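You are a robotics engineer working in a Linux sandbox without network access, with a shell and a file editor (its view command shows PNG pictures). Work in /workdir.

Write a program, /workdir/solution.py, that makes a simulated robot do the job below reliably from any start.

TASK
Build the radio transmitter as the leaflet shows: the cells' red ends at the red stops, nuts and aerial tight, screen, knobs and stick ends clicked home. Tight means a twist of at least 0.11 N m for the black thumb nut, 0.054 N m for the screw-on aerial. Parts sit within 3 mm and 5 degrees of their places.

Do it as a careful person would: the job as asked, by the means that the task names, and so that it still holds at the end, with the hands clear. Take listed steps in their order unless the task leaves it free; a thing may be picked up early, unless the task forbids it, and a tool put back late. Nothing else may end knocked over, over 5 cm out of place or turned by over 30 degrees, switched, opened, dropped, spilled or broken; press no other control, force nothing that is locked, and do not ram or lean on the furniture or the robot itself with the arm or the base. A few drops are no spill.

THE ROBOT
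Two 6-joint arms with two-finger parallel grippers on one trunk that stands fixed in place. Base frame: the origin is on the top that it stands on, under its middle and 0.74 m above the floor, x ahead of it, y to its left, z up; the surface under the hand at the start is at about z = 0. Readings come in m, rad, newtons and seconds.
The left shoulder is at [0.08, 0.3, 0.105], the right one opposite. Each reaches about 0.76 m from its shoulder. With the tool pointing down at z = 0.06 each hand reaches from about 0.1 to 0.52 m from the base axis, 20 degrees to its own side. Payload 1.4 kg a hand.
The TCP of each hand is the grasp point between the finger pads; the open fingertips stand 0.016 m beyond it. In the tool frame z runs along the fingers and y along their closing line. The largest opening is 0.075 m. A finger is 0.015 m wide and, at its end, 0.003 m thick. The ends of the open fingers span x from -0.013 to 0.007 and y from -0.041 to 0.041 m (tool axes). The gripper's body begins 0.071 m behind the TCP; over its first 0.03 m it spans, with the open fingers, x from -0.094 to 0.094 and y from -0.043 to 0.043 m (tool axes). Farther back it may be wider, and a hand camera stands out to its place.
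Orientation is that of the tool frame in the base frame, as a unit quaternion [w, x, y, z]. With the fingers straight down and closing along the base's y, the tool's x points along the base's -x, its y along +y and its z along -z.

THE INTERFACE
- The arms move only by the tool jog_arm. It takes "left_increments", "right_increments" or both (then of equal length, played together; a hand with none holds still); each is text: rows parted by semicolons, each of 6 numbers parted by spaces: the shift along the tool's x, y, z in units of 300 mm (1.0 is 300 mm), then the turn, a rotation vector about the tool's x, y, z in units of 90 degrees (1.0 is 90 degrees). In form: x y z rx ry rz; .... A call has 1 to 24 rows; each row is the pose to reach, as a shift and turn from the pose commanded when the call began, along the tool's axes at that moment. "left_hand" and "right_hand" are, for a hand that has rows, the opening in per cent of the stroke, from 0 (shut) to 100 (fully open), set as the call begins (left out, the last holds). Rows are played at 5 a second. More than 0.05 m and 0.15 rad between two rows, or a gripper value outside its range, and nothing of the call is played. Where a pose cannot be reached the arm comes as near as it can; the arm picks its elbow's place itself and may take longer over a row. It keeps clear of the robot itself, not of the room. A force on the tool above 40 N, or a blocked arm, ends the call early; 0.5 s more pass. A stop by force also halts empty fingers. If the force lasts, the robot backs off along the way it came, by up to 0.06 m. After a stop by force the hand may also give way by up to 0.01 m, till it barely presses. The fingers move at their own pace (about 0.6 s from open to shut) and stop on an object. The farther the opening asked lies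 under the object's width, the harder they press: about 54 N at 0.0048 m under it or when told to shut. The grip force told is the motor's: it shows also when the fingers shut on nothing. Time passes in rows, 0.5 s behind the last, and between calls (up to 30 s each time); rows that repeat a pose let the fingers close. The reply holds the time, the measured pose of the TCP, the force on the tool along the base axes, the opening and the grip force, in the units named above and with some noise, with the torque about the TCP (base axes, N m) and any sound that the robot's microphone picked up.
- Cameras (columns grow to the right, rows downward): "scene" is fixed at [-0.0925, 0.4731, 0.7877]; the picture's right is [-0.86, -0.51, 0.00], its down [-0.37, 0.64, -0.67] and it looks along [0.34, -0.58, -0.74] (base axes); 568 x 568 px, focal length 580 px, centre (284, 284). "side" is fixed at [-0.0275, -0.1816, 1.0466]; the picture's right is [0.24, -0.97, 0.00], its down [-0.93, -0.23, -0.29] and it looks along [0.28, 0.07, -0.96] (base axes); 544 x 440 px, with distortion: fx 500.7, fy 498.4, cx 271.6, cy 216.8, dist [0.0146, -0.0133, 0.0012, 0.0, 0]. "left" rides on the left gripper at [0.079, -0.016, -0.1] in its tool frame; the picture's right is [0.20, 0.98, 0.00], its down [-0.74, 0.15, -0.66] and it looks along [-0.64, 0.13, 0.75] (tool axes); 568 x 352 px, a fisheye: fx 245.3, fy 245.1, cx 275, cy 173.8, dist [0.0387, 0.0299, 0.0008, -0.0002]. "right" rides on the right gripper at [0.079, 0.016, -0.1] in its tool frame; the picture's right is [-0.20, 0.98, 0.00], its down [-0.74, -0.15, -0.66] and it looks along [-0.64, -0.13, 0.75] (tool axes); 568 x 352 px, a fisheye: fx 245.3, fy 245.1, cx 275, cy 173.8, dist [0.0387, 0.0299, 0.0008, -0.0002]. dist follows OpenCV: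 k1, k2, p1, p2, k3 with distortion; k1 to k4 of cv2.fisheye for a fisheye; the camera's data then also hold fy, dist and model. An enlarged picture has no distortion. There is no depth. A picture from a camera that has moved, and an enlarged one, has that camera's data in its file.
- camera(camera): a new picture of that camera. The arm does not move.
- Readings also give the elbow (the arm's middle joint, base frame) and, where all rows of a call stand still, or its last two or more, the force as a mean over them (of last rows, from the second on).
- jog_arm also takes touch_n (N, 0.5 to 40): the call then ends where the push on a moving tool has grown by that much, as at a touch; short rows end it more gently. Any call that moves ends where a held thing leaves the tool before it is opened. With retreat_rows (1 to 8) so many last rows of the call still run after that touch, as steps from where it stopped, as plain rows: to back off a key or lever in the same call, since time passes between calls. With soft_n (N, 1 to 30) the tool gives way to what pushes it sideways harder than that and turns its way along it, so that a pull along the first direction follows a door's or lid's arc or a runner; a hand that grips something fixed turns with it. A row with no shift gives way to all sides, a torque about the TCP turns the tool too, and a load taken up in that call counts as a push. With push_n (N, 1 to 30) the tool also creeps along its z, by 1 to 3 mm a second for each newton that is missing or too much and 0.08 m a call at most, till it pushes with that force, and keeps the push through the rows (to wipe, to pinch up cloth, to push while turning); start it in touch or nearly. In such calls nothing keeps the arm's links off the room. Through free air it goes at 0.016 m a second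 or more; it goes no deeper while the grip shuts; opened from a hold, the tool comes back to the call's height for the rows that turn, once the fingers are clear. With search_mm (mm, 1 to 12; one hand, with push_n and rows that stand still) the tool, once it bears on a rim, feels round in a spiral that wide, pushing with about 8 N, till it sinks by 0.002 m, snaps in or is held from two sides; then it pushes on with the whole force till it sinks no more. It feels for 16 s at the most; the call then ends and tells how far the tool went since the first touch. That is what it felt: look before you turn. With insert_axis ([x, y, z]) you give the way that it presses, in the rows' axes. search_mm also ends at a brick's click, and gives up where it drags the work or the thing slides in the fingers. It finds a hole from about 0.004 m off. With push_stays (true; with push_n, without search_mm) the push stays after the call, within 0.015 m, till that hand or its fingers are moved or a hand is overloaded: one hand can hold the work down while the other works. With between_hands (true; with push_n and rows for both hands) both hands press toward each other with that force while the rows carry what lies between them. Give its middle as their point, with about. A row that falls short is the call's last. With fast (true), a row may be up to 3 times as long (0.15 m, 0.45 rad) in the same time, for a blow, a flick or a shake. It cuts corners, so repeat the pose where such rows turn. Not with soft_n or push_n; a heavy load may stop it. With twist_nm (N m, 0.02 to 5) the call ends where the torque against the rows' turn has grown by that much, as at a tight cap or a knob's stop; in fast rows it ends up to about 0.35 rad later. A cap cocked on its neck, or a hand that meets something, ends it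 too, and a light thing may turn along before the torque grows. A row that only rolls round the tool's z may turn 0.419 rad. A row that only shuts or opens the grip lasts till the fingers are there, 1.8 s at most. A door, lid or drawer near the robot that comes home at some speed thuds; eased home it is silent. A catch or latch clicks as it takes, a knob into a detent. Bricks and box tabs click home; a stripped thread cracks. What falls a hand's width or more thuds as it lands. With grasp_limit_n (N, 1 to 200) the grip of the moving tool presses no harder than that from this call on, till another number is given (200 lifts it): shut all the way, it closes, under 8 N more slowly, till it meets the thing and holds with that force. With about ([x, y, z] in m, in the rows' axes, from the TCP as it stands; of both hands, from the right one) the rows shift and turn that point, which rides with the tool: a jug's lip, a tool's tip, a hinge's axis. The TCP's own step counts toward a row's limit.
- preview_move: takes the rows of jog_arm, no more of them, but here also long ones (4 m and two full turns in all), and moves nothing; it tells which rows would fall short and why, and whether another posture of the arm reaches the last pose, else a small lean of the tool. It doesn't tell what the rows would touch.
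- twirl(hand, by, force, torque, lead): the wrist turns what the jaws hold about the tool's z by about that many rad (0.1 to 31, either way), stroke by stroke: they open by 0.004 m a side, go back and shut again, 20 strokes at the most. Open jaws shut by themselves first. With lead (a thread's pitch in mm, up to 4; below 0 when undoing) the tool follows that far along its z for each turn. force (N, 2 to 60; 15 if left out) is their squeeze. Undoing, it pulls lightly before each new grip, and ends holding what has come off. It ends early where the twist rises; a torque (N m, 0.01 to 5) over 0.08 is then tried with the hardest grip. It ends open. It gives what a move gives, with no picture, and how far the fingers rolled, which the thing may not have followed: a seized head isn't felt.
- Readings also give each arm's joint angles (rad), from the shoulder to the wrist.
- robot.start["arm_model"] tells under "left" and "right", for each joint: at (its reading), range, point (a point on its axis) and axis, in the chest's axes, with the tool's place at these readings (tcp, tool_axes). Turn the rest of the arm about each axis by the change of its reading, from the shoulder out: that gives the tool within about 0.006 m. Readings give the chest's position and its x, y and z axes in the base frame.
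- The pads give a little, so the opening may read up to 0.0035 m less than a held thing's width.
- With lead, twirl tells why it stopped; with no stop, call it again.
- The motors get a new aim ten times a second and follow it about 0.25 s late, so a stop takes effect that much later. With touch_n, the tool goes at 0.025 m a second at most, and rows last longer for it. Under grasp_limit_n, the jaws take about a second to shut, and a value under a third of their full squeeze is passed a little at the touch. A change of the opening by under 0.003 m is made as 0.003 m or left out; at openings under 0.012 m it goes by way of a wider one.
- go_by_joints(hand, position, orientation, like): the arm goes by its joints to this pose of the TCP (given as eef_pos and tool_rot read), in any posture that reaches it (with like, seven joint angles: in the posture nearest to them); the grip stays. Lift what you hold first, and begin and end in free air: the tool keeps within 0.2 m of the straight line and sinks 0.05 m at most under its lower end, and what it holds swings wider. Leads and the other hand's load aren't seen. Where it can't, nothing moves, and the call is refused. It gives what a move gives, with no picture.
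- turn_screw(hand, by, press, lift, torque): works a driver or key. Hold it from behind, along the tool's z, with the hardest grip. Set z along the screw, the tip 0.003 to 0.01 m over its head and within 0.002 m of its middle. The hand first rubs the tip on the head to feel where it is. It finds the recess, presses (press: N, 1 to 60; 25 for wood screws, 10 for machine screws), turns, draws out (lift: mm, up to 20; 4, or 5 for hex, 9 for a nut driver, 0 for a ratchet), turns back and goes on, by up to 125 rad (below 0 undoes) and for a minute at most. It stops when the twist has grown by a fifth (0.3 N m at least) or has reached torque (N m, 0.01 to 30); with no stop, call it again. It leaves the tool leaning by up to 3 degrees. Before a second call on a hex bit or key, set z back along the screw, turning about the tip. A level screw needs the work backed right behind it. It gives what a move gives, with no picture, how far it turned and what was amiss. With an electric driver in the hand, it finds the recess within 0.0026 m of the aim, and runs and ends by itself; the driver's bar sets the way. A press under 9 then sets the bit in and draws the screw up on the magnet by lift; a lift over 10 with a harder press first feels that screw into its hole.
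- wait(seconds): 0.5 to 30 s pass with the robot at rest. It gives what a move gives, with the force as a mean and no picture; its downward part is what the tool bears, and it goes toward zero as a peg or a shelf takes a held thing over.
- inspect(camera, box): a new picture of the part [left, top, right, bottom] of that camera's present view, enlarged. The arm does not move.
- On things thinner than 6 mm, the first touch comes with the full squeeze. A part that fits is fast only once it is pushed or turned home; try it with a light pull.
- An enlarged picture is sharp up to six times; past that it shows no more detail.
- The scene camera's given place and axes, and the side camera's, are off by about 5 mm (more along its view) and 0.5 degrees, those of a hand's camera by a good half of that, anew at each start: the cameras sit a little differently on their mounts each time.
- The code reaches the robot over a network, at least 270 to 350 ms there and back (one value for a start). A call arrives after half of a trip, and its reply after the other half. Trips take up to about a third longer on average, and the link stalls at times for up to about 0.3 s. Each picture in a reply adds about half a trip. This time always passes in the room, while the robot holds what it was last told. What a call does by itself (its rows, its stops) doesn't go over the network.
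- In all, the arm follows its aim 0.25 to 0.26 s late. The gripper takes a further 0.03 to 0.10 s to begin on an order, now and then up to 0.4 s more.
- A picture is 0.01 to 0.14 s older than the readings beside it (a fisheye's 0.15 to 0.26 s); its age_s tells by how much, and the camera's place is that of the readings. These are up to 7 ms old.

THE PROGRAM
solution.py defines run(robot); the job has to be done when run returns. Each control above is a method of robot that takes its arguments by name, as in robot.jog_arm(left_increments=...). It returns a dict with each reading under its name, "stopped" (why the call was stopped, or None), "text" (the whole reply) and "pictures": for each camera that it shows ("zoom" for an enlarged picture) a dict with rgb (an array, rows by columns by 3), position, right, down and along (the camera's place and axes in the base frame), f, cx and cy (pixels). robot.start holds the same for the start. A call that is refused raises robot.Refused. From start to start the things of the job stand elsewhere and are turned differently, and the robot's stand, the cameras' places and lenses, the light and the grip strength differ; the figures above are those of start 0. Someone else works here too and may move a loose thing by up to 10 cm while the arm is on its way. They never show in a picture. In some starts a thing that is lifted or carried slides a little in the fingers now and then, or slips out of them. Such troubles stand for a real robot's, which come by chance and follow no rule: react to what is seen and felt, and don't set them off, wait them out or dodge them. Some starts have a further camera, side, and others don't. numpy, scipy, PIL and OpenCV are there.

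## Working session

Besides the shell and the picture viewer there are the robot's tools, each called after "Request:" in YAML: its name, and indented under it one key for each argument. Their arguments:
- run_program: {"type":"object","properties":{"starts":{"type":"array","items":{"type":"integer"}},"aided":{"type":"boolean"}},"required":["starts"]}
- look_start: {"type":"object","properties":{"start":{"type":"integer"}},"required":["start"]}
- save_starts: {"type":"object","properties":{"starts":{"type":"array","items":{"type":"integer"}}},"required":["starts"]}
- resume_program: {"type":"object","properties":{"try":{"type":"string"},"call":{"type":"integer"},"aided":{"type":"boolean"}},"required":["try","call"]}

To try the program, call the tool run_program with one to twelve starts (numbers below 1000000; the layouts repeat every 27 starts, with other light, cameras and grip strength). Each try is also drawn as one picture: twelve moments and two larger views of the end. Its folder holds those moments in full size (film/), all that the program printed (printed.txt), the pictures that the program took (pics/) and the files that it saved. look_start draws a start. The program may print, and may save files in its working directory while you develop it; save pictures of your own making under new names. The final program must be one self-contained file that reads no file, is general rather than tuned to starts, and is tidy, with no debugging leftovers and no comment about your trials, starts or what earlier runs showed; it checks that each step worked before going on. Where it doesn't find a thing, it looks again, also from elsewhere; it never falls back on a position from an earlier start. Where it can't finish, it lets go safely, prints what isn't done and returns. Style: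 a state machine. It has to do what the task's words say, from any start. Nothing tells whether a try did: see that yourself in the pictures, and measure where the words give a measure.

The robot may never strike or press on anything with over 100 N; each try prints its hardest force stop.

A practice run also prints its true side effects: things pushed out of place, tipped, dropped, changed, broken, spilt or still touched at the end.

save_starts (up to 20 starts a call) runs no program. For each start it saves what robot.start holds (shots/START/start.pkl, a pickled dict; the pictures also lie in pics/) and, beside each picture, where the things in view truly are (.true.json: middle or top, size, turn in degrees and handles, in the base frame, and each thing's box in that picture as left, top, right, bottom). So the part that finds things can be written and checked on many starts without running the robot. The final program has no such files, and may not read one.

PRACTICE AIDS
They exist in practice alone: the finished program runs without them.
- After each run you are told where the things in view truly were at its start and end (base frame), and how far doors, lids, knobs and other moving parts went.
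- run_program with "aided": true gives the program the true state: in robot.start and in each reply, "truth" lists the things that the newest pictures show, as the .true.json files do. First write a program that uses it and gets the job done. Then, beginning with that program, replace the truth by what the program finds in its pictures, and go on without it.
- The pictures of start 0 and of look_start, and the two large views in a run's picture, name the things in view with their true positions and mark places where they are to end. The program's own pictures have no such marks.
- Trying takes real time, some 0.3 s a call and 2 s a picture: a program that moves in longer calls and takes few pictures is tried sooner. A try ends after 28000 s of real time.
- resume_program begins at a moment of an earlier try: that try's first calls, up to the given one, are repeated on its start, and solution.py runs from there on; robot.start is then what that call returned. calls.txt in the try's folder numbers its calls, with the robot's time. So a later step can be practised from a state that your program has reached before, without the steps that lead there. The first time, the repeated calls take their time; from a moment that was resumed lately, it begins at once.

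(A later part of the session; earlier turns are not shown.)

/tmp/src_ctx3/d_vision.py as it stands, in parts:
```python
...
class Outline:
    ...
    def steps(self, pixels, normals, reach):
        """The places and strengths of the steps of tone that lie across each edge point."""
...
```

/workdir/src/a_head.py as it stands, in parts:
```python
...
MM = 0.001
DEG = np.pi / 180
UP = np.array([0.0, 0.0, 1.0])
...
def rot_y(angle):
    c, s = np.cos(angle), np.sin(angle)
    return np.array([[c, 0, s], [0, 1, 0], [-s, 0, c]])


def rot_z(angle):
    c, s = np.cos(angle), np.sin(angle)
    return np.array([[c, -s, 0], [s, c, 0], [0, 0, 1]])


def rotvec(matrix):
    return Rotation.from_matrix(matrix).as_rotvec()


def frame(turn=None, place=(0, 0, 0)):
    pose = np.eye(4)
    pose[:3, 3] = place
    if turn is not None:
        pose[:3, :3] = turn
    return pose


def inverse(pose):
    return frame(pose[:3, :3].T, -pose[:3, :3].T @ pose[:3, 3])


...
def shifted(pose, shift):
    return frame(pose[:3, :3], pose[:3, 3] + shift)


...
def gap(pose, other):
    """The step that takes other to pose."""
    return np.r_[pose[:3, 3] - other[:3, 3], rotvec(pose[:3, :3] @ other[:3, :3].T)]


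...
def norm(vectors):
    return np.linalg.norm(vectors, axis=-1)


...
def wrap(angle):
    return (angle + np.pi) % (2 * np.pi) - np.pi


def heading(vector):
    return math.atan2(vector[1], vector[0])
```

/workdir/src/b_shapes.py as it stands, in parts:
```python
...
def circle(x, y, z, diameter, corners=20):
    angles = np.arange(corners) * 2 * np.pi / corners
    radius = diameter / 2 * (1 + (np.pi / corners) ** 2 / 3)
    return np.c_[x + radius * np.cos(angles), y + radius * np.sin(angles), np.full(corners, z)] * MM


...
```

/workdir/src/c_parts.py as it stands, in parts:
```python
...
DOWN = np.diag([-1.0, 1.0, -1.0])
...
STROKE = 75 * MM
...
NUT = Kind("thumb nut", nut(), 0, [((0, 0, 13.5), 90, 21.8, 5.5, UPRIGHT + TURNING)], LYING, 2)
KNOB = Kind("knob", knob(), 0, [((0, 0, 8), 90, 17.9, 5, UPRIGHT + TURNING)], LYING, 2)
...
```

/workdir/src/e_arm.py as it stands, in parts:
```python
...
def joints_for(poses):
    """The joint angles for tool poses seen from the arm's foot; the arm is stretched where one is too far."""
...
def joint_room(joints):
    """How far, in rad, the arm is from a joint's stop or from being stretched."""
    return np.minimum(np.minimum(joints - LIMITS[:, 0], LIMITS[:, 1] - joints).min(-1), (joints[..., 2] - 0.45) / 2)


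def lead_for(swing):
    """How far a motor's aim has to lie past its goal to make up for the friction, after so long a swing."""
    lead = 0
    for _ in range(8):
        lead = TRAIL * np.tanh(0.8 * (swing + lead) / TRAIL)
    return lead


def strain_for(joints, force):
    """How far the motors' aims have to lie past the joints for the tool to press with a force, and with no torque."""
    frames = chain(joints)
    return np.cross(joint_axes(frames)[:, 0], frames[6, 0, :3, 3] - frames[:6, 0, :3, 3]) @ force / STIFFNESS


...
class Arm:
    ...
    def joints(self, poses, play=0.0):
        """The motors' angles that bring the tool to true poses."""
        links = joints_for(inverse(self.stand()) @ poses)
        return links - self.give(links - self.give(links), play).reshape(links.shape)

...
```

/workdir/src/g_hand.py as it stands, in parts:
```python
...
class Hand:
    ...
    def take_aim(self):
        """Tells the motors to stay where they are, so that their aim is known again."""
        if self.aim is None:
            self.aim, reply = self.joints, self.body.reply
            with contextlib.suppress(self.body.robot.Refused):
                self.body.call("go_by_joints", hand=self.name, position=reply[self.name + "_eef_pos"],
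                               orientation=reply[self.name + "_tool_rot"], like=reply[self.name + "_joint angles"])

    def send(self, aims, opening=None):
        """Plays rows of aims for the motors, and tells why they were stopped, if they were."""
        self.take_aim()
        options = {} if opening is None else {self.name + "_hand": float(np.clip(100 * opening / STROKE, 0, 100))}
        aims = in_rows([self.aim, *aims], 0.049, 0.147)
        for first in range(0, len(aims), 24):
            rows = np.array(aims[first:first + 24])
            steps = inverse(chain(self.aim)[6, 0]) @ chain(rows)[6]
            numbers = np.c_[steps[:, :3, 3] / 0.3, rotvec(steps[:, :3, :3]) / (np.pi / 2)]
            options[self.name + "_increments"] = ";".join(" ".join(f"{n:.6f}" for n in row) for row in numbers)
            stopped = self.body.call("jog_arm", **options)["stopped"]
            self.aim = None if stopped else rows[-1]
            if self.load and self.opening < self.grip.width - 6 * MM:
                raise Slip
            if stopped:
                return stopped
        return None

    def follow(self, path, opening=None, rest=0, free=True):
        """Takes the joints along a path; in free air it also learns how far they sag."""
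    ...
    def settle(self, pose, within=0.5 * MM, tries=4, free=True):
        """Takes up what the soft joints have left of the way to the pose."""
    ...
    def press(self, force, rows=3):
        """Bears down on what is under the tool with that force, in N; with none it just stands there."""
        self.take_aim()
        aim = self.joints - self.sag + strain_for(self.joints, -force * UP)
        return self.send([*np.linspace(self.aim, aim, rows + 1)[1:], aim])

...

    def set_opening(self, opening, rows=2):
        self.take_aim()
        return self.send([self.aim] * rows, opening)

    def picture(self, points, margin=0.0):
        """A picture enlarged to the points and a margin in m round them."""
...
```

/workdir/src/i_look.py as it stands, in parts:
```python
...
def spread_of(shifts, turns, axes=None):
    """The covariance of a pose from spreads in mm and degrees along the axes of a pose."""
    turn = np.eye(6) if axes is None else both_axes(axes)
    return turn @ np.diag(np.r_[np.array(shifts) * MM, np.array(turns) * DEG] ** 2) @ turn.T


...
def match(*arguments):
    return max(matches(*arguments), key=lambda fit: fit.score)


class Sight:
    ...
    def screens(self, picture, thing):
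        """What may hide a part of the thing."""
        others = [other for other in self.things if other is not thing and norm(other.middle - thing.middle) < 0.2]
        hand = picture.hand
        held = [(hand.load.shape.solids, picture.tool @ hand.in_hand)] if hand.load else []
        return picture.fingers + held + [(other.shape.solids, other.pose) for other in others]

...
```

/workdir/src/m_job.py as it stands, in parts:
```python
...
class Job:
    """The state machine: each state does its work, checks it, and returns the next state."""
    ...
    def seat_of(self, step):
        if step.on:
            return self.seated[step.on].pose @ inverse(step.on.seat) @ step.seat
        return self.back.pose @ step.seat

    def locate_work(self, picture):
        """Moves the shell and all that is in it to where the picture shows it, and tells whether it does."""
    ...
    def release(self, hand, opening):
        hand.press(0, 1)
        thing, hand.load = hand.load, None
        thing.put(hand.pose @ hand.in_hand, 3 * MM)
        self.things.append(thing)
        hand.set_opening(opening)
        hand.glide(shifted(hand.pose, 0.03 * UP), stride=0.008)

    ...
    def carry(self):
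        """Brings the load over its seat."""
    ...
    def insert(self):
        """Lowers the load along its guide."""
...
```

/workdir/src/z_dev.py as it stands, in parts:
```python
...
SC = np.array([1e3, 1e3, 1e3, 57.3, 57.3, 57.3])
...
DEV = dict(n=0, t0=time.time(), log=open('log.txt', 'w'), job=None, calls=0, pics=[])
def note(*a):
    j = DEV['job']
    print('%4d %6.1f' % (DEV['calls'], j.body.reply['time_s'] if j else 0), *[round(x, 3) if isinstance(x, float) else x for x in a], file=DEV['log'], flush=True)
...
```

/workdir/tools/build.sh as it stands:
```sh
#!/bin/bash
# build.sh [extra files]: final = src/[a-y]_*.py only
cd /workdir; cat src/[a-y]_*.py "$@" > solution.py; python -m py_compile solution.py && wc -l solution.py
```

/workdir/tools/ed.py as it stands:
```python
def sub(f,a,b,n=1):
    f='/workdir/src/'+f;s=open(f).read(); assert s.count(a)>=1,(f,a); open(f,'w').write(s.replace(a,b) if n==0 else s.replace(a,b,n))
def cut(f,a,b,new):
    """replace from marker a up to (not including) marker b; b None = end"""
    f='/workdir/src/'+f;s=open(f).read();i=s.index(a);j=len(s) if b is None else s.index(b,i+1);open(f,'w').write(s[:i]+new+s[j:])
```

```bash
cd /workdir && PYTHONPATH=tools python - <<'E'
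from ed import *
sub('g_hand.py','''    def send(self, aims, opening=None):
        """Plays rows of aims for the motors, and tells why they were stopped, if they were."""
        self.take_aim()
        options = {} if opening is None else {self.name + "_hand": float(np.clip(100 * opening / STROKE, 0, 100))}
''','''    def send(self, aims, opening=None, **options):
        """Plays rows of aims for the motors, and tells why they were stopped, if they were."""
        self.take_aim()
        if opening is not None:
            options[self.name + "_hand"] = float(np.clip(100 * opening / STROKE, 0, 100))
''')
sub('g_hand.py','''    def set_opening(self, opening, rows=2):
        self.take_aim()
        return self.send([self.aim] * rows, opening)''','''    def set_opening(self, opening, rows=2, **options):
        self.take_aim()
        return self.send([self.aim] * rows, opening, **options)''')
E
cat > exp/screw1.py <<'E'

def _truth(j, hand, step):
    p = hand.picture(carry(j.seat_of(step), circle(0, 0, 0, 110, 8))); j.locate_work(p); s = j.seat_of(step)[:3, 3]
    note('TRUTH', *[(t['name'][-9:], t['centre'], t['yaw'], t['tilt']) for t in p.truth or [] if 'face' in t['name'] or norm(np.array(t['centre'][:2]) - s[:2]) < .012])
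    return p
def _fasten(self):
    hand, step = self.leaving.hand, self.steps[0]
    grip = hand.grip; soft = 10 if step.kind is NUT else 8
    def tq(tag):
        r = self.body.reply
        note(tag, 'T', r[hand.name + '_torque'], 'F', r[hand.name + '_force'], 'lag', None if hand.aim is None else np.degrees(hand.aim - hand.joints + hand.sag), 'h', (hand.pose[2, 3] - pose(0)[2, 3]) * 1e3, 'op', hand.opening * 1e3, r[hand.name + '_grip_force'], 'q5 %.3f' % hand.joints[5])
    def pose(angle, height=0):
        return shifted(self.seat_of(step), height * UP) @ frame(rot_z(-angle)) @ self.spin @ inverse(grip.pose) @ grip.pose @ grip.pose
    def pose(angle, height=0):
        return shifted(self.seat_of(step), height * UP) @ frame(rot_z(-angle)) @ self.spin @ grip.pose
    angles = np.arange(-42, 43) * 0.1
    q = hand.arm.joints(np.array([pose(a, 2 * MM) for a in angles]))
    ok = (joint_room(q) > 0.06) & (np.abs(q[:, 5] - hand.joints[5] - angles) < 1.5)
    lo = hi = 42
    while lo > 0 and ok[lo - 1]: lo -= 1
    while hi < 84 and ok[hi + 1]: hi += 1
    lo, hi = angles[lo], angles[hi]; note('range', lo, hi)
    def now(): return -wrap(heading((inverse(pose(0)) @ hand.pose)[:3, 0]) * -1 + 0)
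    def path(a, b, h, force=0):
        n = int(abs(b - a) / 0.14) + 1
        qs = hand.arm.joints(np.array([pose(x, h) for x in np.linspace(a, b, n + 1)[1:]]), hand.play)
        return np.array([x + strain_for(x, -force * UP) for x in qs])
    def where(): return angles[np.argmin(np.abs(q[:, 5] - hand.joints[5]) + 9 * (angles < lo - .15) + 9 * (angles > hi + .15))]
    total, h = 0, self.height
    hand.press(2); thing, hand.load = hand.load, None
    hand.set_opening(0, 2, grasp_limit_n=soft); tq('soft')
    a = 0
    for stroke in range(22):
        p = path(a, hi, h - 0.3 * MM, 2.0); hand.take_aim()
        earlier = np.vstack([[hand.joints] * 4, p])[:len(p)]
        aims = list(p + lead_for(p - earlier) - hand.sag); q0 = hand.joints[5]
        stopped = hand.send(aims + aims[-1:] * 2, twist_nm=0.06 if step.kind is NUT else 0.04); total += hand.joints[5] - q0
        tq('stroke %d total %.1f' % (stroke, total)); h = hand.pose[2, 3] - pose(0)[2, 3]
        hand.press(0, 1)
        hand.set_opening(grip.width + 10 * MM)
        a = lo if not stopped else (lo + hi) / 2
        hand.follow(path(where(), a, h), rest=1)
        pic = _truth(self, hand, step)
        fit = match(pic, thing.shape, [shifted(self.seat_of(step), h * UP)], spread_of([0.7, 0.7, 4], [1, 1, 2]), self.sight.screens(pic, thing))
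        note('fit', fit.score, gap(fit.pose, self.seat_of(step)) * SC)
        hand.settle(pose(a, h), 0.7 * MM, 2)
        hand.set_opening(0, 6, grasp_limit_n=200 if stopped else soft); tq('shut')
        if stopped: break
    hand.press(8); tq('pressed')
    base = hand.aim.copy(); here = hand.joints.copy()
    for n in range(1, 13 if DEV.setdefault('nth', 0) != 1 else 5):
        d = n * (0.5 if step.kind is NUT else 0.35) * DEG * (1 + n / 12)
        hand.take_aim()
        aim = base + hand.arm.joints(pose(a + d, h)) - hand.arm.joints(pose(a, h))
        hand.send([aim] * 3); tq('tight %.2f turned %.2f' % (d / DEG, (hand.joints[5] - here[5]) / DEG))
    DEV['nth'] += 1
    hand.send([base] * 3); tq('back')
    hand.load = thing
    self.release(hand, grip.width + 10 * MM)
    _truth(self, hand, step)
    if len(self.steps) > 1 and self.steps[1].kind is KNOB: del self.steps[1:5]
    return self.check
_fasten.__name__ = 'fasten'
Job.fasten = _fasten
E
echo /workdir/runs/011_start15/ck/0390.pkl > resume.txt; bash tools/build.sh src/z_dev.py exp/screw1.py
```

```text
2339 solution.py
```

Request:
resume_program:
  try: "011_start15"
  call: 390
  aided: true

```text
start 15: the program ran to its end; ended at 1639 s after 475 calls; force stops 0; side effects: none; picture: runs/012_start15/film.png
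truly, at the start (base frame, m): transmitter back shell middle [0.187, 0.13, 0.026], turned 24.0 degrees; transmitter face shell middle [0.419, 0.337, 0.019], turned 94.0 degrees; main board middle [0.382, 0.577, 0.019], turned 164.0 degrees; radio module middle [0.158, -0.171, 0.023], turned -13.0 degrees; red stick gimbal middle [0.375, 0.068, 0.025], turned -119.0 degrees; toggle unit middle [0.472, 0.121, 0.026], turned -47.0 degrees; green round cell middle [0.243, -0.05, 0.013], turned -103.0 degrees; blue stick gimbal middle [0.222, 0.477, 0.025], turned 176.0 degrees; toggle unit middle [0.174, -0.012, 0.026], turned -95.0 degrees; green round cell middle [0.29, -0.061, 0.013], turned -103.0 degrees; display screen middle [0.375, -0.008, 0.01], turned -122.0 degrees; black thumb nut middle [0.42, -0.15, 0.009], turned -9.0 degrees; silver stick end middle [0.154, -0.074, 0.007], turned 113.0 degrees; yellow knob middle [0.463, 0.047, 0.008], turned 57.0 degrees; black thumb nut middle [0.387, -0.208, 0.009], turned -12.0 degrees; silver stick end middle [0.355, -0.288, 0.007], turned -173.0 degrees
truly, at the end (base frame, m): transmitter back shell middle [0.186, 0.129, 0.026], turned 24.0 degrees; transmitter face shell middle [0.187, 0.128, 0.037], turned 24.0 degrees; main board middle [0.198, 0.103, 0.033], turned 24.0 degrees; radio module middle [0.166, 0.176, 0.027], turned -156.0 degrees; red stick gimbal middle [0.142, 0.124, 0.029], turned -155.0 degrees; toggle unit middle [0.219, 0.2, 0.03], turned -66.0 degrees; green round cell middle [0.177, 0.064, 0.02], turned 25.0 degrees; blue stick gimbal middle [0.219, 0.159, 0.029], turned 115.0 degrees; toggle unit middle [0.111, 0.151, 0.03], turned -66.0 degrees; green round cell middle [0.242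, 0.094, 0.02], turned 24.0 degrees; display screen middle [0.198, 0.103, 0.026], turned 25.0 degrees; black thumb nut middle [0.12, 0.095, 0.05], turned -157.0 degrees; silver stick end middle [0.154, -0.074, 0.007], turned 113.0 degrees; yellow knob middle [0.463, 0.047, 0.008], turned 57.0 degrees; black thumb nut middle [0.255, 0.157, 0.05], turned 76.0 degrees; silver stick end middle [0.355, -0.288, 0.007], turned -173.0 degrees
Not done: the aerial would not go in
```

```bash
cd /workdir; grep -v "glide\|travel\|jog_arm.*_hand\|locate face\|take_aim" runs/012_start15/log.txt | awk '$1>=408' | cut -c1-260 | head -120
```

```text
 408  702.0 == insert thumb nut real 630 cpu 4
 410  704.8 lowered 5.335
 411  706.4 pressed 4.837
 411  706.4 == fasten thumb nut real 637 cpu 4
 411  706.4 range -0.3 3.8
 413  709.2 soft T [-0.11, -0.01, 0.0] F [0.6, 1.6, 2.4] lag [-0.06  0.66  0.27  0.34 -0.59 -0.03] h 5.086 op 21.0 12.7 q5 -1.701
 415  720.5 stroke 0 total 3.6 T [0.05, -0.02, 0.01] F [0.2, 1.9, 3.2] lag [0.01 0.15 0.62 0.21 0.44 0.4 ] h 4.17 op 21.0 12.6 q5 1.893
 420  731.0 TRUTH ('ace shell', [0.187, 0.13, 0.037], 24.0, 0) ('thumb nut', [0.12, 0.096, 0.054], -2.0, 0)
 420  731.0 fit 0.771 [-1.2  -0.27  3.01 -0.31 -1.23  0.18]
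 422  735.7 shut T [-0.01, -0.07, 0.0] F [-0.5, -1.7, 0.6] lag [-0.19 -0.35  0.15 -0.04  0.01 -0.19] h 4.986 op 21.3 6.6 q5 -2.006
 424  748.9 stroke 1 total 7.5 T [-0.03, 0.01, 0.01] F [-0.8, 1.5, 2.3] lag [-0.09  0.05  0.5   0.31  1.12  0.35] h 2.812 op 21.3 6.6 q5 1.888
 429  759.3 TRUTH ('ace shell', [0.187, 0.129, 0.037], 24.0, 0) ('thumb nut', [0.12, 0.096, 0.054], 128.0, 0)
 429  759.3 fit 0.798 [-1.52 -0.24  2.18 -0.07 -0.96  1.12]
 432  765.0 shut T [-0.04, 0.0, 0.04] F [0.3, 0.5, 0.3] lag [ 0.05  0.36 -0.45  0.53 -0.06  0.08] h 2.579 op 21.0 10.8 q5 -2.003
 434  778.2 stroke 2 total 11.4 T [-0.01, 0.0, 0.04] F [0.2, 1.7, 1.8] lag [ 0.07 -0.1   0.71  0.11  0.93  0.44] h 1.215 op 21.0 10.2 q5 1.883
 439  788.7 TRUTH ('ace shell', [0.187, 0.129, 0.037], 24.0, 0) ('thumb nut', [0.12, 0.096, 0.053], -106.0, 0)
 439  788.7 fit 0.786 [-1.71 -0.2   1.44  0.03 -0.87  0.52]
 440  792.5 shut T [-0.02, -0.02, -0.03] F [0.3, 0.6, 0.4] lag [-0.13 -0.23  0.37 -0.29  0.04 -0.33] h 2.651 op 21.3 12.1 q5 -2.007
 442  804.9 stroke 3 total 15.3 T [0.04, 0.01, 0.01] F [0.8, 1.8, 2.0] lag [ 0.01 -0.09  1.01 -0.17  1.16  0.84] h 1.201 op 21.0 12.6 q5 1.875
 447  815.5 TRUTH ('ace shell', [0.187, 0.129, 0.037], 24.0, 0) ('thumb nut', [0.12, 0.096, 0.053], 22.0, 0)
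 447  815.5 fit 0.77 [-1.63 -0.17  1.04  0.23 -0.98  0.62]
 448  819.0 shut T [0.06, -0.01, 0.01] F [0.0, -0.5, -0.5] lag [-0.05 -0.24  0.1  -0.04  0.25  0.09] h 0.905 op 21.3 12.6 q5 -2.017
 450  831.1 stroke 4 total 19.2 T [-0.07, 0.05, 0.06] F [0.5, 1.9, 0.9] lag [-0.07 -0.07  0.64  0.15  1.02  0.33] h -0.442 op 21.3 13.0 q5 1.878
 455  841.7 TRUTH ('ace shell', [0.187, 0.129, 0.037], 25.0, 0) ('thumb nut', [0.12, 0.096, 0.052], 149.0, 0)
 455  841.7 fit 0.772 [-1.81  0.11  0.27  0.21 -0.67  0.43]
 456  845.3 shut T [0.01, -0.05, -0.02] F [-0.9, -1.0, 0.5] lag [-0.1  -0.01 -0.1   0.22  0.02 -0.  ] h 0.74 op 21.3 11.3 q5 -2.020
 458  857.0 stroke 5 total 23.0 T [0.1, -0.03, 0.03] F [0.7, 1.9, 1.2] lag [ 0.05 -0.18  1.   -0.01  1.35  0.79] h -0.908 op 21.3 12.4 q5 1.873
 463  867.4 TRUTH ('ace shell', [0.187, 0.129, 0.037], 25.0, 0) ('thumb nut', [0.12, 0.096, 0.052], -87.0, 0)
 463  867.4 fit 0.799 [-1.93  0.08 -0.36 -0.05 -0.84  1.23]
 466  873.1 shut T [0.05, 0.01, 0.02] F [0.3, -0.2, 0.5] lag [ 0.08 -0.11  0.02  0.14  0.06  0.03] h -0.745 op 21.0 10.9 q5 -2.022
 468  885.8 stroke 6 total 26.9 T [0.05, 0.03, 0.03] F [1.1, 2.8, 2.3] lag [ 0.04 -0.32  1.02 -0.12  0.81  0.45] h -2.659 op 21.0 10.9 q5 1.875
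 473  896.3 TRUTH ('ace shell', [0.187, 0.129, 0.037], 25.0, 0) ('thumb nut', [0.12, 0.096, 0.051], 42.0, 0)
 473  896.3 fit 0.751 [-1.92  0.02 -0.89 -0.09 -0.66 -0.36]
 476  902.0 shut T [0.05, -0.01, 0.02] F [0.1, -0.4, 0.2] lag [ 0.15 -0.2  -0.03  0.47  0.06  0.15] h -3.274 op 21.0 11.2 q5 -2.016
 478  914.1 stroke 7 total 30.8 T [0.05, 0.03, 0.04] F [0.3, 1.3, 0.0] lag [-0.06 -0.33  0.89  0.07  0.96  0.63] h -4.937 op 21.0 11.4 q5 1.873
 483  924.8 TRUTH ('ace shell', [0.187, 0.129, 0.037], 25.0, 0) ('thumb nut', [0.12, 0.096, 0.051], 170.0, 0)
 483  924.8 fit 0.732 [-2.34  0.06 -1.82  0.04 -0.57 -0.73]
 484  928.4 shut T [0.06, -0.02, -0.01] F [-0.5, -0.1, 0.3] lag [-0.05 -0.12 -0.08  0.39  0.1  -0.09] h -4.697 op 21.3 12.8 q5 -2.018
 486  939.7 stroke 8 total 34.7 T [0.08, -0.02, 0.06] F [0.7, 1.8, 2.3] lag [ 0.01 -0.08  0.73  0.21  1.45  0.67] h -5.846 op 21.3 13.3 q5 1.872
 491  950.2 TRUTH ('ace shell', [0.187, 0.129, 0.037], 25.0, 0) ('thumb nut', [0.121, 0.096, 0.05], -63.0, 0)
 491  950.2 fit 0.732 [-2.38 -0.02 -2.3   0.2  -0.8  -0.93]
 493  954.8 shut T [0.01, 0.03, 0.01] F [-0.2, 0.0, -0.6] lag [ 0.25 -0.3   0.18  0.18  0.14  0.45] h -6.332 op 21.5 12.8 q5 -2.020
 494  960.8    jog_arm right {'twist_nm': 0.06} F [-0.1, 2.6, 2.6] T -0.06 op 0.021 12.6 STOP stopped in row 14 (right hand): the torque grew by the amount asked; the commanded pose is now the measured one
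 494  960.8 stroke 9 total 36.4 T [-0.05, -0.07, -0.06] F [-0.1, 2.6, 2.6] lag None h -6.832 op 21.3 12.6 q5 -0.338
 499  966.1 TRUTH ('ace shell', [0.187, 0.129, 0.037], 25.0, 0) ('thumb nut', [0.121, 0.095, 0.05], -156.0, 0)
 499  966.1 fit 0.654 [ 0.17  2.65 -3.71  0.19  0.39 -0.21]
 501  970.4 shut T [0.1, -0.04, -0.06] F [0.1, -1.6, 0.1] lag [-0.1   0.36  0.12 -0.14 -0.18  0.12] h -6.599 op 20.5 59.8 q5 -0.050
 502  972.0 pressed T [-0.1, -0.01, -0.04] F [0.6, 0.5, 8.1] lag [ 0.07  2.31  0.92 -1.38  0.17  0.05] h -7.523 op 20.5 60.2 q5 -0.052
 503  973.5 tight 0.54 turned 0.22 T [0.11, 0.03, 0.06] F [-1.0, -1.9, 6.9] lag [-0.04  2.14  1.16 -1.59 -0.01  0.31] h -7.605 op 20.5 60.2 q5 -0.048
 504  974.9 tight 1.17 turned 0.30 T [-0.04, 0.02, 0.07] F [0.1, 0.2, 7.6] lag [-0.02  2.22  1.04 -1.48  0.08  0.8 ] h -7.617 op 20.5 60.1 q5 -0.046
 505  976.3 tight 1.88 turned 0.67 T [-0.05, 0.05, 0.1] F [0.2, -1.3, 6.8] lag [-0.05  2.22  1.03 -1.47  0.07  1.07] h -7.622 op 20.5 59.4 q5 -0.040
 506  977.7 tight 2.67 turned 1.41 T [-0.07, 0.13, 0.07] F [-0.4, -0.1, 7.7] lag [-0.06  2.22  1.04 -1.47  0.06  1.04] h -7.629 op 20.5 60.9 q5 -0.027
 507  979.1 tight 3.54 turned 1.92 T [-0.03, 0.07, 0.09] F [-0.1, 0.0, 7.2] lag [-0.09  2.22  1.04 -1.46  0.05  1.31] h -7.63 op 20.5 60.3 q5 -0.018
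 508  980.6 tight 4.50 turned 2.65 T [-0.03, 0.1, 0.1] F [0.4, -0.7, 7.6] lag [-0.1   2.12  1.2  -1.6   0.11  1.46] h -7.625 op 20.5 60.1 q5 -0.005
 509  982.0 tight 5.54 turned 3.70 T [-0.01, 0.07, 0.03] F [1.3, -1.0, 7.2] lag [-0.11  2.25  0.99 -1.43  0.02  1.34] h -7.632 op 20.5 60.3 q5 0.013
 510  983.4 tight 6.67 turned 4.92 T [-0.03, 0.1, 0.08] F [0.5, -1.2, 7.7] lag [-0.07  2.15  1.15 -1.57  0.07  1.13] h -7.627 op 20.5 60.1 q5 0.034
 511  984.9 tight 7.88 turned 5.67 T [0.02, 0.11, 0.07] F [0.9, -0.4, 6.2] lag [-0.12  2.14  1.16 -1.57  0.06  1.48] h -7.63 op 20.5 59.9 q5 0.047
 512  986.3 tight 9.17 turned 6.99 T [0.02, 0.08, 0.1] F [-0.6, -0.5, 8.3] lag [-0.1   2.14  1.16 -1.56  0.03  1.32] h -7.632 op 20.5 60.2 q5 0.070
 513  987.7 tight 10.54 turned 8.00 T [0.06, 0.07, 0.13] F [0.4, -0.9, 6.1] lag [-0.11  2.04  1.33 -1.7   0.09  1.55] h -7.628 op 20.5 60.0 q5 0.088
 514  989.1 tight 12.00 turned 9.32 T [0.07, 0.05, 0.14] F [0.4, -1.2, 7.9] lag [-0.1   2.03  1.34 -1.69  0.07  1.54] h -7.631 op 20.5 59.7 q5 0.111
 515  990.8 back T [-0.11, -0.08, -0.1] F [-0.6, 0.2, 7.5] lag [ 0.09  2.22  1.08 -1.45  0.15 -1.16] h -7.43 op 20.5 60.3 q5 -0.031
 519  995.4 TRUTH ('ace shell', [0.187, 0.129, 0.037], 25.0, 0) ('thumb nut', [0.12, 0.096, 0.05], -157.0, 0)
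 519  995.4 == check thumb nut real 1087 cpu 9
 520  995.4 check thumb nut 0.764 [-0.48  0.37 -1.21 -1.54  1.08  0.61]
 520  995.4 == choose thumb nut real 1089 cpu 9
 520  995.4 plan thumb nut [ 0.39 -0.21  0.01] 1 0.3s [('right', 0, 22, 36, 0.0, array([ 0.39, -0.21, -0.  ])), ('right', 0, 22, 36, 0.0, array([ 0.12, -0.02,  0.  ]))]
 520  995.4 == approach thumb nut real 1090 cpu 9
 522 1000.9  pic 17 locate thumb nut True 0.699 moved [ 0.34  0.66 -0.74  0.1   0.07 -2.96] z -1.3 tilt 0.13
 522 1000.9 merit 0.766
 522 1000.9 == grasp thumb nut real 1095 cpu 10
 531 1012.9  pic 18 load thumb nut True 0.567 off [0.55 0.09 0.62 0.01 1.09 0.02] SLID
 531 1012.9 == set_down thumb nut real 1108 cpu 10
 533 1017.9  pic 19 load thumb nut True 0.584 off [-0.11 -0.03  0.16  0.03 -0.   -0.  ] 
 539 1026.4  pic 20 locate thumb nut True 0.721 moved [ 0.09 -0.06  0.31  0.01 -0.02 -2.44] z -1.8 tilt 0.06
 539 1026.4 == choose thumb nut real 1126 cpu 11
 539 1026.4 plan thumb nut [ 0.12 -0.02  0.01] 1 0.1s [('left', 0, 22, 36, 0.01, array([ 0.12, -0.02, -0.  ])), ('left', 0, 22, 36, 0.33, array([0.26, 0.16, 0.04]))]
 539 1026.4 == approach thumb nut real 1126 cpu 11
 542 1034.5  pic 21 locate thumb nut True 0.69 moved [ 0.7  -0.65  0.44 -0.02  0.02 -1.36] z -1.3 tilt 0.08
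 542 1034.5 merit 0.77
 542 1034.5 == grasp thumb nut real 1133 cpu 11
 549 1044.5  pic 22 load thumb nut True 0.562 off [ 0.03  0.21 -1.95 -0.03  1.05  0.02] SLID
 549 1044.5 == carry thumb nut real 1144 cpu 11
 550 1048.3 == align thumb nut real 1149 cpu 11
 551 1048.3  pic 23 load thumb nut True 0.681 off [-0.01  0.01  0.08  0.04  0.11  0.12] 
 551 1048.3 guide 0.82 39 [-1.31 -0.37 -0.04 -0.01 -0.03  0.08]
 551 1048.3 miss [ -0.09  -0.32 -20.31  -0.36   0.11  -0.01]
 553 1050.6  pic 24 load thumb nut True 0.658 off [-0.03  0.03 -0.    0.03  0.01  0.08] 
 553 1050.6 guide 0.0 9 [0. 0. 0. 0. 0. 0.]
 553 1050.6 miss [ 0.11 -0.   -0.62 -0.22  0.5  -0.29]
 556 1054.5 == insert thumb nut real 1159 cpu 12
 559 1058.8 lowered 6.353
 560 1060.4 pressed 6.354
 560 1060.4 == fasten thumb nut real 1170 cpu 12
 560 1060.4 range -2.1 2.1
 562 1063.3 soft T [0.07, -0.04, -0.03] F [-0.6, -0.7, 1.3] lag [ 0.01  0.43  0.18 -0.68  0.03 -0.02] h 4.935 op 21.0 12.1 q5 0.027
 563 1070.1 stroke 0 total 1.9 T [0.07, 0.03, 0.02] F [1.1, -1.4, 0.3] lag [0.11 0.06 0.03 0.8  0.26 0.25] h 4.102 op 21.0 12.4 q5 1.977
 568 1080.8 TRUTH ('ace shell', [0.187, 0.129, 0.037], 25.0, 0) ('thumb nut', [0.256, 0.157, 0.055], -40.0, 0)
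 568 1080.8 fit 0.832 [ 0.56 -0.59  4.76 -1.09 -0.12 -1.34]
 571 1086.5 shut T [0.0, 0.04, -0.02] F [1.8, -0.2, 0.6] lag [-0.25 -0.26  0.14  0.3  -0.01 -0.21] h 4.113 op 21.0 12.2 q5 -1.909
 573 1098.0 stroke 1 total 5.8 T [-0.08, -0.11, 0.04] F [0.7, -0.3, 1.0] lag [ 0.21 -0.28  0.5   0.62  1.12  0.76] h 3.181 op 21.0 12.5 q5 1.960
 578 1108.8 TRUTH ('ace shell', [0.187, 0.129, 0.037], 25.0, 0) ('thumb nut', [0.256, 0.157, 0.054], 81.0, 0)
 578 1108.8 fit 0.763 [ 0.59 -0.59  4.09 -0.93 -0.23 -0.4 ]
 579 1112.4 shut T [-0.03, 0.03, -0.03] F [0.6, -0.1, 0.9] lag [-0.2   0.04 -0.06  0.71  0.01 -0.19] h 3.402 op 21.3 12.1 q5 -1.911
 581 1124.5 stroke 2 total 9.7 T [-0.08, -0.04, 0.04] F [0.8, -0.9, 1.2] lag [ 0.18 -0.14  0.43  0.65  0.93  0.92] h 2.385 op 21.3 11.8 q5 1.956
 586 1135.1 TRUTH ('ace shell', [0.187, 0.129, 0.037], 25.0, 0) ('thumb nut', [0.256, 0.157, 0.053], -159.0, 0)
 586 1135.1 fit 0.81 [ 0.63 -0.42  3.24 -1.2  -0.49  0.94]
 587 1138.7 shut T [0.02, 0.01, 0.03] F [-0.1, 0.8, 0.1] lag [-0.16  0.01  0.13  0.34  0.12  0.2 ] h 3.322 op 21.0 11.0 q5 -1.920
 589 1150.2 stroke 3 total 13.6 T [-0.06, -0.09, 0.02] F [0.3, -0.7, 1.9] lag [ 0.04 -0.42  0.76  0.3   1.06  0.68] h 1.97 op 21.0 10.0 q5 1.959
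 594 1160.7 TRUTH ('ace shell', [0.187, 0.129, 0.037], 25.0, 0) ('thumb nut', [0.256, 0.157, 0.053], -38.0, 0)
 594 1160.7 fit 0.834 [ 0.62 -0.42  2.61 -1.28 -0.27  0.13]
 596 1165.4 shut T [-0.02, 0.01, -0.04] F [-0.6, -0.4, 0.8] lag [-0.08  0.32 -0.15  0.45 -0.16  0.01] h 1.334 op 21.0 12.6 q5 -1.909
 598 1177.2 stroke 4 total 17.4 T [-0.04, -0.12, 0.03] F [0.3, -0.9, 1.4] lag [ 0.14 -0.34  0.3   0.78  1.05  0.45] h -0.107 op 21.0 12.2 q5 1.960
 603 1188.0 TRUTH ('ace shell', [0.187, 0.128, 0.037], 25.0, 0) ('thumb nut', [0.256, 0.157, 0.052], 81.0, 0)
 603 1188.0 fit 0.758 [ 0.5  -0.19  1.94 -1.14 -0.35 -1.7 ]
 605 1192.7 shut T [0.01, 0.15, 0.0] F [1.4, 0.4, 0.5] lag [-0.06  0.03  0.04  0.22  0.14  0.3 ] h 0.217 op 21.3 12.6 q5 -1.923
 607 1204.6 stroke 5 total 21.3 T [-0.04, -0.06, 0.01] F [0.7, -0.5, 0.9] lag [ 0.18 -0.28  0.52  0.46  1.21  0.6 ] h -0.873 op 21.3 13.0 q5 1.958
 612 1215.3 TRUTH ('ace shell', [0.187, 0.128, 0.037], 24.0, 0) ('thumb nut', [0.256, 0.157, 0.052], -161.0, 0)
 612 1215.3 fit 0.793 [ 0.61 -0.16  1.29 -1.18 -0.49  0.89]
 615 1220.9 shut T [-0.01, -0.1, 0.01] F [-1.7, 0.4, -0.5] lag [0.22 0.05 0.01 0.11 0.25 0.18] h -1.088 op 21.0 10.2 q5 -1.913
 617 1231.6 stroke 6 total 25.2 T [-0.03, -0.1, 0.01] F [0.2, -1.1, 0.0] lag [-0.07 -0.42  0.55  0.39  0.53  0.21] h -2.572 op 21.0 10.8 q5 1.968
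```

```bash
cd /workdir && grep -v "glide\|travel\|jog_arm.*_hand\|locate face\|take_aim" runs/012_start15/log.txt | awk '$1>=640' | cut -c1-230 | grep -v "^ *6[4-5][0-9].* \(shut\|fit\)" | head -70; grep -c . runs/012_start15/log.txt
```

```text
 641 1298.8 TRUTH ('ace shell', [0.187, 0.128, 0.037], 25.0, 0) ('thumb nut', [0.256, 0.157, 0.05], -152.0, 0)
 644 1310.5    jog_arm left {'twist_nm': 0.06} F [-0.3, 0.3, 0.2] T -0.06 op 0.021 11.4 STOP stopped in row 18 (left hand): the torque grew by the amount asked; the commanded pose is now the measured one
 644 1310.5 stroke 9 total 35.1 T [-0.02, 0.09, -0.06] F [-0.3, 0.3, 0.2] lag None h -6.175 op 21.3 11.4 q5 0.198
 649 1315.7 TRUTH ('ace shell', [0.187, 0.128, 0.037], 25.0, 0) ('thumb nut', [0.255, 0.157, 0.05], 76.0, 0)
 653 1322.3 pressed T [-0.01, -0.02, -0.01] F [0.2, -1.1, 8.7] lag [ 0.05  1.17  1.01 -3.2  -0.   -0.06] h -7.867 op 20.5 59.8 q5 0.024
 654 1323.8 tight 0.54 turned 0.09 T [0.04, -0.1, 0.08] F [-0.3, -1.5, 9.3] lag [-0.01  1.17  1.01 -3.2   0.    0.31] h -7.866 op 20.5 60.1 q5 0.025
 655 1325.3 tight 1.17 turned 0.23 T [0.07, -0.14, 0.06] F [0.5, -0.3, 8.6] lag [ 0.01  1.16  1.02 -3.21  0.    0.7 ] h -7.867 op 20.5 59.8 q5 0.028
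 656 1326.7 tight 1.88 turned 0.71 T [0.09, -0.18, 0.04] F [-0.6, -0.5, 9.7] lag [ 0.01  1.17  1.02 -3.2   0.02  0.83] h -7.865 op 20.5 60.2 q5 0.036
 657 1328.2 tight 2.67 turned 1.13 T [0.11, -0.16, 0.03] F [-1.1, -1.2, 8.3] lag [-0.02  1.16  1.02 -3.21  0.04  1.09] h -7.865 op 20.5 60.1 q5 0.043
 658 1329.6 back T [0.02, 0.0, -0.06] F [0.6, -0.7, 9.2] lag [ 0.11  1.3   0.9  -3.08 -0.05 -0.74] h -7.821 op 20.5 59.9 q5 0.035
 662 1334.1 TRUTH ('ace shell', [0.187, 0.128, 0.037], 24.0, 0) ('thumb nut', [0.255, 0.157, 0.05], 76.0, 0)
 662 1334.1 == check thumb nut real 1718 cpu 17
 663 1334.1 check thumb nut 0.827 [ 0.36 -0.39 -0.73  1.26  1.31  1.8 ]
 663 1334.1 == choose aerial real 1720 cpu 17
 663 1334.1 plan aerial [ 0.47 -0.15  0.01] 1 0.7s [('right', 70, 11, 25, 0.34, array([ 0.48, -0.12,  0.01])), ('right', 70, 11, 25, 0.37, array([ 0.23, -0.2 ,  0.01]))]
 663 1334.1 == approach aerial real 1721 cpu 18
 666 1342.5  pic 37 locate aerial True 0.755 moved [ 0.26  0.53  0.62  0.88 -0.07 -0.49] z 8.5 tilt 94.67
 666 1342.5 merit 0.775
 666 1342.5 == grasp aerial real 1728 cpu 18
 675 1354.6  pic 38 load aerial True 0.543 off [-4.5  -0.03  0.27 -0.05 -0.33  0.03] SLID
 675 1354.6 == set_down aerial real 1741 cpu 18
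 678 1362.1  pic 39 load aerial True 0.572 off [ 0.11 -0.1   0.1   0.03  0.37  0.09] 
 684 1370.5  pic 40 locate aerial True 0.708 moved [-0.69  0.12  0.85 -0.92 -0.98 -0.26] z 7.5 tilt 94.24
 684 1370.5 == choose aerial real 1762 cpu 19
 684 1370.5 plan aerial [ 0.21 -0.18  0.01] 1 0.6s [('right', 90, 11, 25, 0.25, array([ 0.23, -0.2 ,  0.01])), ('right', 90, 11, 25, 0.24, array([ 0.23, -0.2 ,  0.01]))]
 684 1370.5 == approach aerial real 1763 cpu 20
 686 1374.5  pic 41 locate aerial True 0.757 moved [-0.44  0.76 -0.85  0.86  0.54  0.02] z 6.6 tilt 93.25
 686 1374.5 merit 0.845
 686 1374.5 == grasp aerial real 1768 cpu 20
 692 1383.5  pic 42 load aerial True 0.657 off [-4.    0.12  2.37  0.28 -0.7  -0.44] SLID
 692 1383.5 == set_down aerial real 1778 cpu 20
 694 1386.7  pic 43 load aerial True 0.675 off [-0.18 -0.05  0.07  0.07 -0.31 -0.12] 
 700 1394.8  pic 44 locate aerial True 0.729 moved [-2.16  1.82 -0.24 -0.04 -0.16 -0.46] z 6.6 tilt 93.25
 700 1394.8 == choose aerial real 1796 cpu 21
 700 1394.8 plan aerial [ 0.21 -0.17  0.01] 1 0.7s [('right', 90, 11, 25, 0.25, array([ 0.23, -0.19,  0.01])), ('right', 90, 11, 25, 0.24, array([ 0.23, -0.2 ,  0.01]))]
 700 1394.8 == approach aerial real 1797 cpu 22
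 702 1398.2  pic 45 locate aerial True 0.745 moved [-0.01 -0.37  0.01  0.34  0.17 -0.12] z 6.6 tilt 92.88
 702 1398.2 merit 0.838
 702 1398.2 == grasp aerial real 1801 cpu 22
 707 1406.2  pic 46 load aerial True 0.576 off [-3.71  0.24  1.13  0.05  2.38 -0.18] SLID
 707 1406.2 == set_down aerial real 1812 cpu 22
 709 1409.5  pic 47 load aerial True 0.666 off [-1.54 -0.28  1.04  0.29 -1.87 -0.32] SLID
 715 1417.9  pic 48 locate aerial True 0.738 moved [-2.39  2.22  0.11  0.52 -0.54 -0.25] z 6.8 tilt 93.01
 715 1417.9 == choose aerial real 1829 cpu 23
 715 1417.9 plan aerial [ 0.21 -0.17  0.01] 1 0.7s [('right', 90, 11, 25, 0.25, array([ 0.23, -0.19,  0.01])), ('right', 90, 11, 25, 0.24, array([ 0.23, -0.2 ,  0.01]))]
 715 1417.9 == approach aerial real 1830 cpu 24
 717 1421.2  pic 49 locate aerial True 0.754 moved [-0.01 -0.15 -0.36  0.14 -0.09 -0.22] z 6.4 tilt 92.97
 717 1421.2 merit 0.844
 717 1421.2 == grasp aerial real 1834 cpu 24
 722 1429.4  pic 50 load aerial True 0.57 off [-4.01  0.21  1.07  0.09  2.27 -0.23] SLID
 722 1429.4 == set_down aerial real 1844 cpu 24
 724 1432.7  pic 51 load aerial True 0.653 off [-1.57 -0.17  1.06  0.2  -1.82 -0.49] SLID
 730 1441.1  pic 52 locate aerial True 0.726 moved [-2.02  2.17 -0.04  0.34 -0.53 -0.78] z 6.7 tilt 93.12
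 730 1441.1 == choose aerial real 1861 cpu 25
 730 1441.1 plan aerial [ 0.21 -0.17  0.01] 1 0.7s [('right', 90, 11, 25, 0.25, array([ 0.23, -0.19,  0.01])), ('right', 90, 11, 25, 0.24, array([ 0.23, -0.2 ,  0.01]))]
 730 1441.1 == approach aerial real 1862 cpu 26
 732 1444.5  pic 53 locate aerial True 0.758 moved [-0.13 -0.18 -0.49  0.3  -0.13  0.05] z 6.2 tilt 93.00
 732 1444.5 merit 0.844
 732 1444.5 == grasp aerial real 1866 cpu 26
 737 1452.7  pic 54 load aerial True 0.587 off [-4.86  0.11  0.73  0.1   0.56 -0.14] SLID
 737 1452.7 == set_down aerial real 1876 cpu 26
 739 1455.9  pic 55 load aerial True 0.603 off [-0.08  0.05  0.02  0.01 -0.12 -0.08] 
 745 1464.1  pic 56 locate aerial True 0.738 moved [-1.7   1.08  0.48  0.48 -0.41 -0.32] z 6.7 tilt 92.87
 745 1464.1 == choose aerial real 1893 cpu 27
 745 1464.1 plan aerial [ 0.21 -0.18  0.01] 1 0.7s [('right', 90, 11, 25, 0.24, array([ 0.23, -0.19,  0.01])), ('right', 90, 11, 25, 0.24, array([ 0.23, -0.2 ,  0.01]))]
 745 1464.1 == approach aerial real 1893 cpu 28
 747 1467.8  pic 57 locate aerial True 0.758 moved [ 0.22  0.14 -0.27  0.26  0.02  0.12] z 6.4 tilt 92.68
 747 1467.8 merit 0.847
 747 1467.8 == grasp aerial real 1898 cpu 28
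 756 1480.0  pic 58 load aerial True 0.652 off [-3.89  0.09  0.77  0.32 -4.06 -0.43] SLID
578
```

```bash
cd /workdir && rm -f resume.txt; grep -n "toggle" runs/011_start14/log.txt | grep "==\|plan" | tail -22 | cut -c1-250 | head -12; n=$(grep -n "== carry toggle" runs/011_start14/log.txt | tail -1 | cut -d: -f1); sed -n "$n,$((n+32))p" runs/011_start14/log.txt | cut -c1-200
cat > exp/probe_self.py <<'E'

def _probe(self):
    out = []; rng = np.random.default_rng(1); t0 = time.time()
    hand = self.body.hands[0]; robot = self.body.robot
    while time.time() - t0 < 200:
        r, a = rng.uniform(0.06, 0.2), rng.uniform(-1.7, 1.2); yaw = rng.uniform(-np.pi, np.pi)
        lean = rng.choice([0, 0, 20, -20, 38, -38]) * DEG; z = rng.choice([0.02, 0.04, 0.06])
        goal = frame(rot_z(yaw) @ DOWN @ rot_y(lean), hand.foot * [1, 1, 0] + [r * np.cos(a), r * np.sin(a), z])
        q = joints_for(shifted(goal, -hand.foot))
        if joint_room(q) < 0.03: continue
        step = inverse(hand.reading) @ goal
        rows = " ".join(f"{n:.6f}" for n in np.r_[step[:3, 3] / 0.3, rotvec(step[:3, :3]) / (np.pi / 2)])
        try: text = robot.preview_move(left_increments=rows)['text']
        except Exception as e: text = 'REFUSED ' + str(e)
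        out.append((goal, q, text))
    pickle.dump(out, open('probe.pkl', 'wb')); print(len(out))
_probe.__name__ = 'probe'
DEV['first'] = lambda j: (lambda: _probe(j))
E
bash tools/build.sh src/z_dev.py exp/probe_self.py
```

```text
252: 192  341.0 == choose toggle real 391 cpu 33
253: 192  341.0 plan toggle [0.37 0.11 0.03] 3 0.0s [('left', 0, 16, 30, 0.06, array([0.37, 0.11, 0.  ])), ('left', 0, 16, 30, 0.03, array([0.12, 0.2 , 0.  ]))]
254: 192  341.0 == approach toggle real 391 cpu 33
260: 195  350.1 == grasp toggle real 399 cpu 34
269: 203  360.9 == carry toggle real 411 cpu 34
271: 204  365.0 == align toggle real 417 cpu 34
285: 213  373.7 == insert toggle real 431 cpu 34
294: 218  384.5 == align toggle real 447 cpu 35
302: 223  389.2 == insert toggle real 452 cpu 35
311: 228  399.7 == align toggle real 465 cpu 35
319: 233  404.5 == insert toggle real 472 cpu 36
328: 238  415.1 == align toggle real 482 cpu 36
 203  360.9 == carry toggle real 411 cpu 34
 204  365.0    travel left 7 q [-1.22 -0.48  2.41  1.18  0.04  0.56] left [ 1.62  0.33 -0.48  0.52 -0.04 -0.18]
 204  365.0 == align toggle real 417 cpu 34
 205  365.0  pic 61 locate back shell True 0.719 moved [ 0.72  1.55 -0.18  0.17  0.03  0.11] z -0.2 tilt 0.06
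 205  365.0  pic 61 load toggle True 0.843 off [ 0.24 -0.02 -0.43 -0.17 -0.02 -0.01] 
 205  365.0 miss [  1.96   1.69 -18.01   0.45  -0.01  -0.07]
 206  366.8    glide [ 1.96  1.69 -5.4 ] left [ 0.96  0.2   0.5  -0.3  -0.2   0.14]
 207  367.8    glide [  0.96   0.2  -12.11] left [ 0.27 -0.48  0.94 -0.34 -0.13  0.  ]
 208  368.8    glide [ 0.27 -0.48  0.94] left [ 0.32 -0.9   0.66 -0.36 -0.11  0.1 ]
 209  368.8  pic 62 locate back shell True 0.731 moved [ 0.26  0.05  0.12  0.04 -0.01  0.06] z -0.1 tilt 0.11
 209  368.8  pic 62 load toggle True 0.834 off [ 0.22 -0.08 -0.47 -0.06 -0.11 -0.09] 
 209  368.8 miss [ 0.49 -0.95  0.78 -0.24 -0.26  0.08]
 210  370.7    glide [ 0.49 -0.95  0.78] left [ 0.05 -0.99  1.51 -0.7  -0.43  0.2 ]
 211  371.7    glide [ 0.05 -0.99  1.51] left [-0.59 -0.32  0.84 -0.57 -0.4   0.24]
 212  372.7    glide [-0.59 -0.32  0.84] left [-0.56 -0.4   0.84 -0.57 -0.4   0.25]
 213  373.7    glide [-0.56 -0.4   0.84] left [-0.56 -0.4   0.84 -0.57 -0.4   0.25]
 213  373.7 == insert toggle real 431 cpu 34
 214  375.1    glide [-0.56 -0.39 -5.  ] left [-0.63  0.64 -2.05 -0.15 -0.2   0.08]
 214  375.1 lowered 10.716
 215  376.8 pressed 9.659
 216  382.4 rubbed 9.669
 217  382.4  pic 63 locate back shell True 0.753 moved [-0.44  0.06  0.07  0.05  0.03 -0.03] z 0.0 tilt 0.16
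 217  382.4  pic 63 load toggle True 0.825 off [ 0.12 -0.06 -0.42 -0.11 -0.27 -0.15] 
 217  382.4 seen [-0.44  0.22 -9.44 -0.85 -1.4   0.59]
 218  384.5    glide [-0.44  0.17  6.56] left [-1.2   0.37 -1.44 -0.49 -0.36 -0.01]
 218  384.5 == align toggle real 447 cpu 35
 219  384.5  pic 64 locate back shell True 0.731 moved [-0.2  -0.07 -0.    0.06 -0.01 -0.06] z 0.0 tilt 0.22
 219  384.5  pic 64 load toggle True 0.844 off [ 0.22 -0.12 -0.44 -0.05 -0.16 -0.08] 
 219  384.5 miss [-1.32  0.26 -2.87 -0.54 -0.42 -0.02]
 220  386.2    glide [-1.32  0.26 -2.87] left [-0.96  0.75 -2.55 -0.36 -0.27 -0.01]
 221  387.2    glide [-0.96  0.75 -2.55] left [-0.29  0.46 -2.15 -0.09 -0.07  0.16]
 222  388.2    glide [-0.29  0.46 -2.15] left [-0.31  0.11 -2.05 -0.45 -0.34  0.39]
 223  389.2    glide [-0.31  0.11 -2.05] left [-0.49  0.11 -1.84 -0.28 -0.19  0.31]
2293 solution.py
```

Request:
run_program:
  starts: [14]
  aided: true

```text
start 14: the program ran to its end; ended at 144 s after 461 calls; force stops 0; side effects: none; picture: runs/013_start14/film.png
truly, at the start (base frame, m): transmitter back shell middle [0.171, 0.134, 0.026], turned -14.0 degrees; transmitter face shell middle [0.274, 0.333, 0.019], turned 81.0 degrees; main board middle [0.288, 0.585, 0.019], turned 131.0 degrees; radio module middle [0.446, 0.086, 0.023], turned -27.0 degrees; red stick gimbal middle [0.435, 0.524, 0.025], turned -123.0 degrees; toggle unit middle [0.372, 0.104, 0.026], turned 176.0 degrees; green round cell middle [0.236, -0.125, 0.009], turned 168.0 degrees; blue stick gimbal middle [0.412, 0.44, 0.025], turned -144.0 degrees; toggle unit middle [0.217, -0.181, 0.026], turned 110.0 degrees; green round cell middle [0.266, -0.012, 0.013], turned -96.0 degrees; display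 screen middle [0.345, -0.006, 0.01], turned -86.0 degrees; black thumb nut middle [0.48, -0.056, 0.009], turned -61.0 degrees; silver stick end middle [0.193, -0.243, 0.007], turned 160.0 degrees; yellow knob middle [0.393, 0.141, 0.008], turned -142.0 degrees; black thumb nut middle [0.468, -0.103, 0.009], turned 91.0 degrees; silver stick end middle [0.32, -0.331, 0.007], turned -29.0 degrees
truly, at the end (base frame, m): transmitter back shell middle [0.171, 0.134, 0.026], turned -14.0 degrees; transmitter face shell middle [0.274, 0.333, 0.019], turned 81.0 degrees; main board middle [0.288, 0.585, 0.019], turned 131.0 degrees; radio module middle [0.446, 0.086, 0.023], turned -27.0 degrees; red stick gimbal middle [0.435, 0.524, 0.025], turned -123.0 degrees; toggle unit middle [0.372, 0.104, 0.026], turned 176.0 degrees; green round cell middle [0.236, -0.125, 0.009], turned 168.0 degrees; blue stick gimbal middle [0.412, 0.44, 0.025], turned -144.0 degrees; toggle unit middle [0.217, -0.181, 0.026], turned 110.0 degrees; green round cell middle [0.266, -0.012, 0.013], turned -96.0 degrees; display screen middle [0.345, -0.006, 0.01], turned -86.0 degrees; black thumb nut middle [0.48, -0.056, 0.009], turned -61.0 degrees; silver stick end middle [0.193, -0.243, 0.007], turned 160.0 degrees; yellow knob middle [0.393, 0.141, 0.008], turned -142.0 degrees; black thumb nut middle [0.468, -0.103, 0.009], turned 91.0 degrees; silver stick end middle [0.32, -0.331, 0.007], turned -29.0 degrees
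461
```

```bash
cd /workdir && python - <<'E'
import pickle,re,collections,sys,numpy as np
sys.path.insert(0,'.')
out=pickle.load(open('runs/013_start14/probe.pkl','rb'))
c=collections.Counter(re.sub(r'[-\d.]+','N',t)[:260] for g,q,t in out)
for k,v in c.most_common(8): print(v,k.replace('\n',' | '))
E
```

```text
182 every row is in reach
155 left hand would fall short: row N (row N: the arm would meet the robot's body; short by N m and N rad; no clear posture reaches the last pose from here)
114 left hand would fall short: row N (row N: the arm would meet the robot's body; short by N m and N rad; no clear posture reaches the last pose from here; it does with the tool turned by [N, N, N] rad about the base axes)
4 left hand would fall short: row N (row N: the arm would meet the robot's body; short by N m and N rad; another posture of the arm reaches the last pose)
3 left hand would fall short: row N (row N: joint N at its end (N is at the shoulder); short by N m and N rad; another posture of the arm reaches the last pose)
3 left hand would fall short: row N (row N: joint N at its end (N is at the shoulder); short by N m and N rad; no clear posture reaches the last pose from here)
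```

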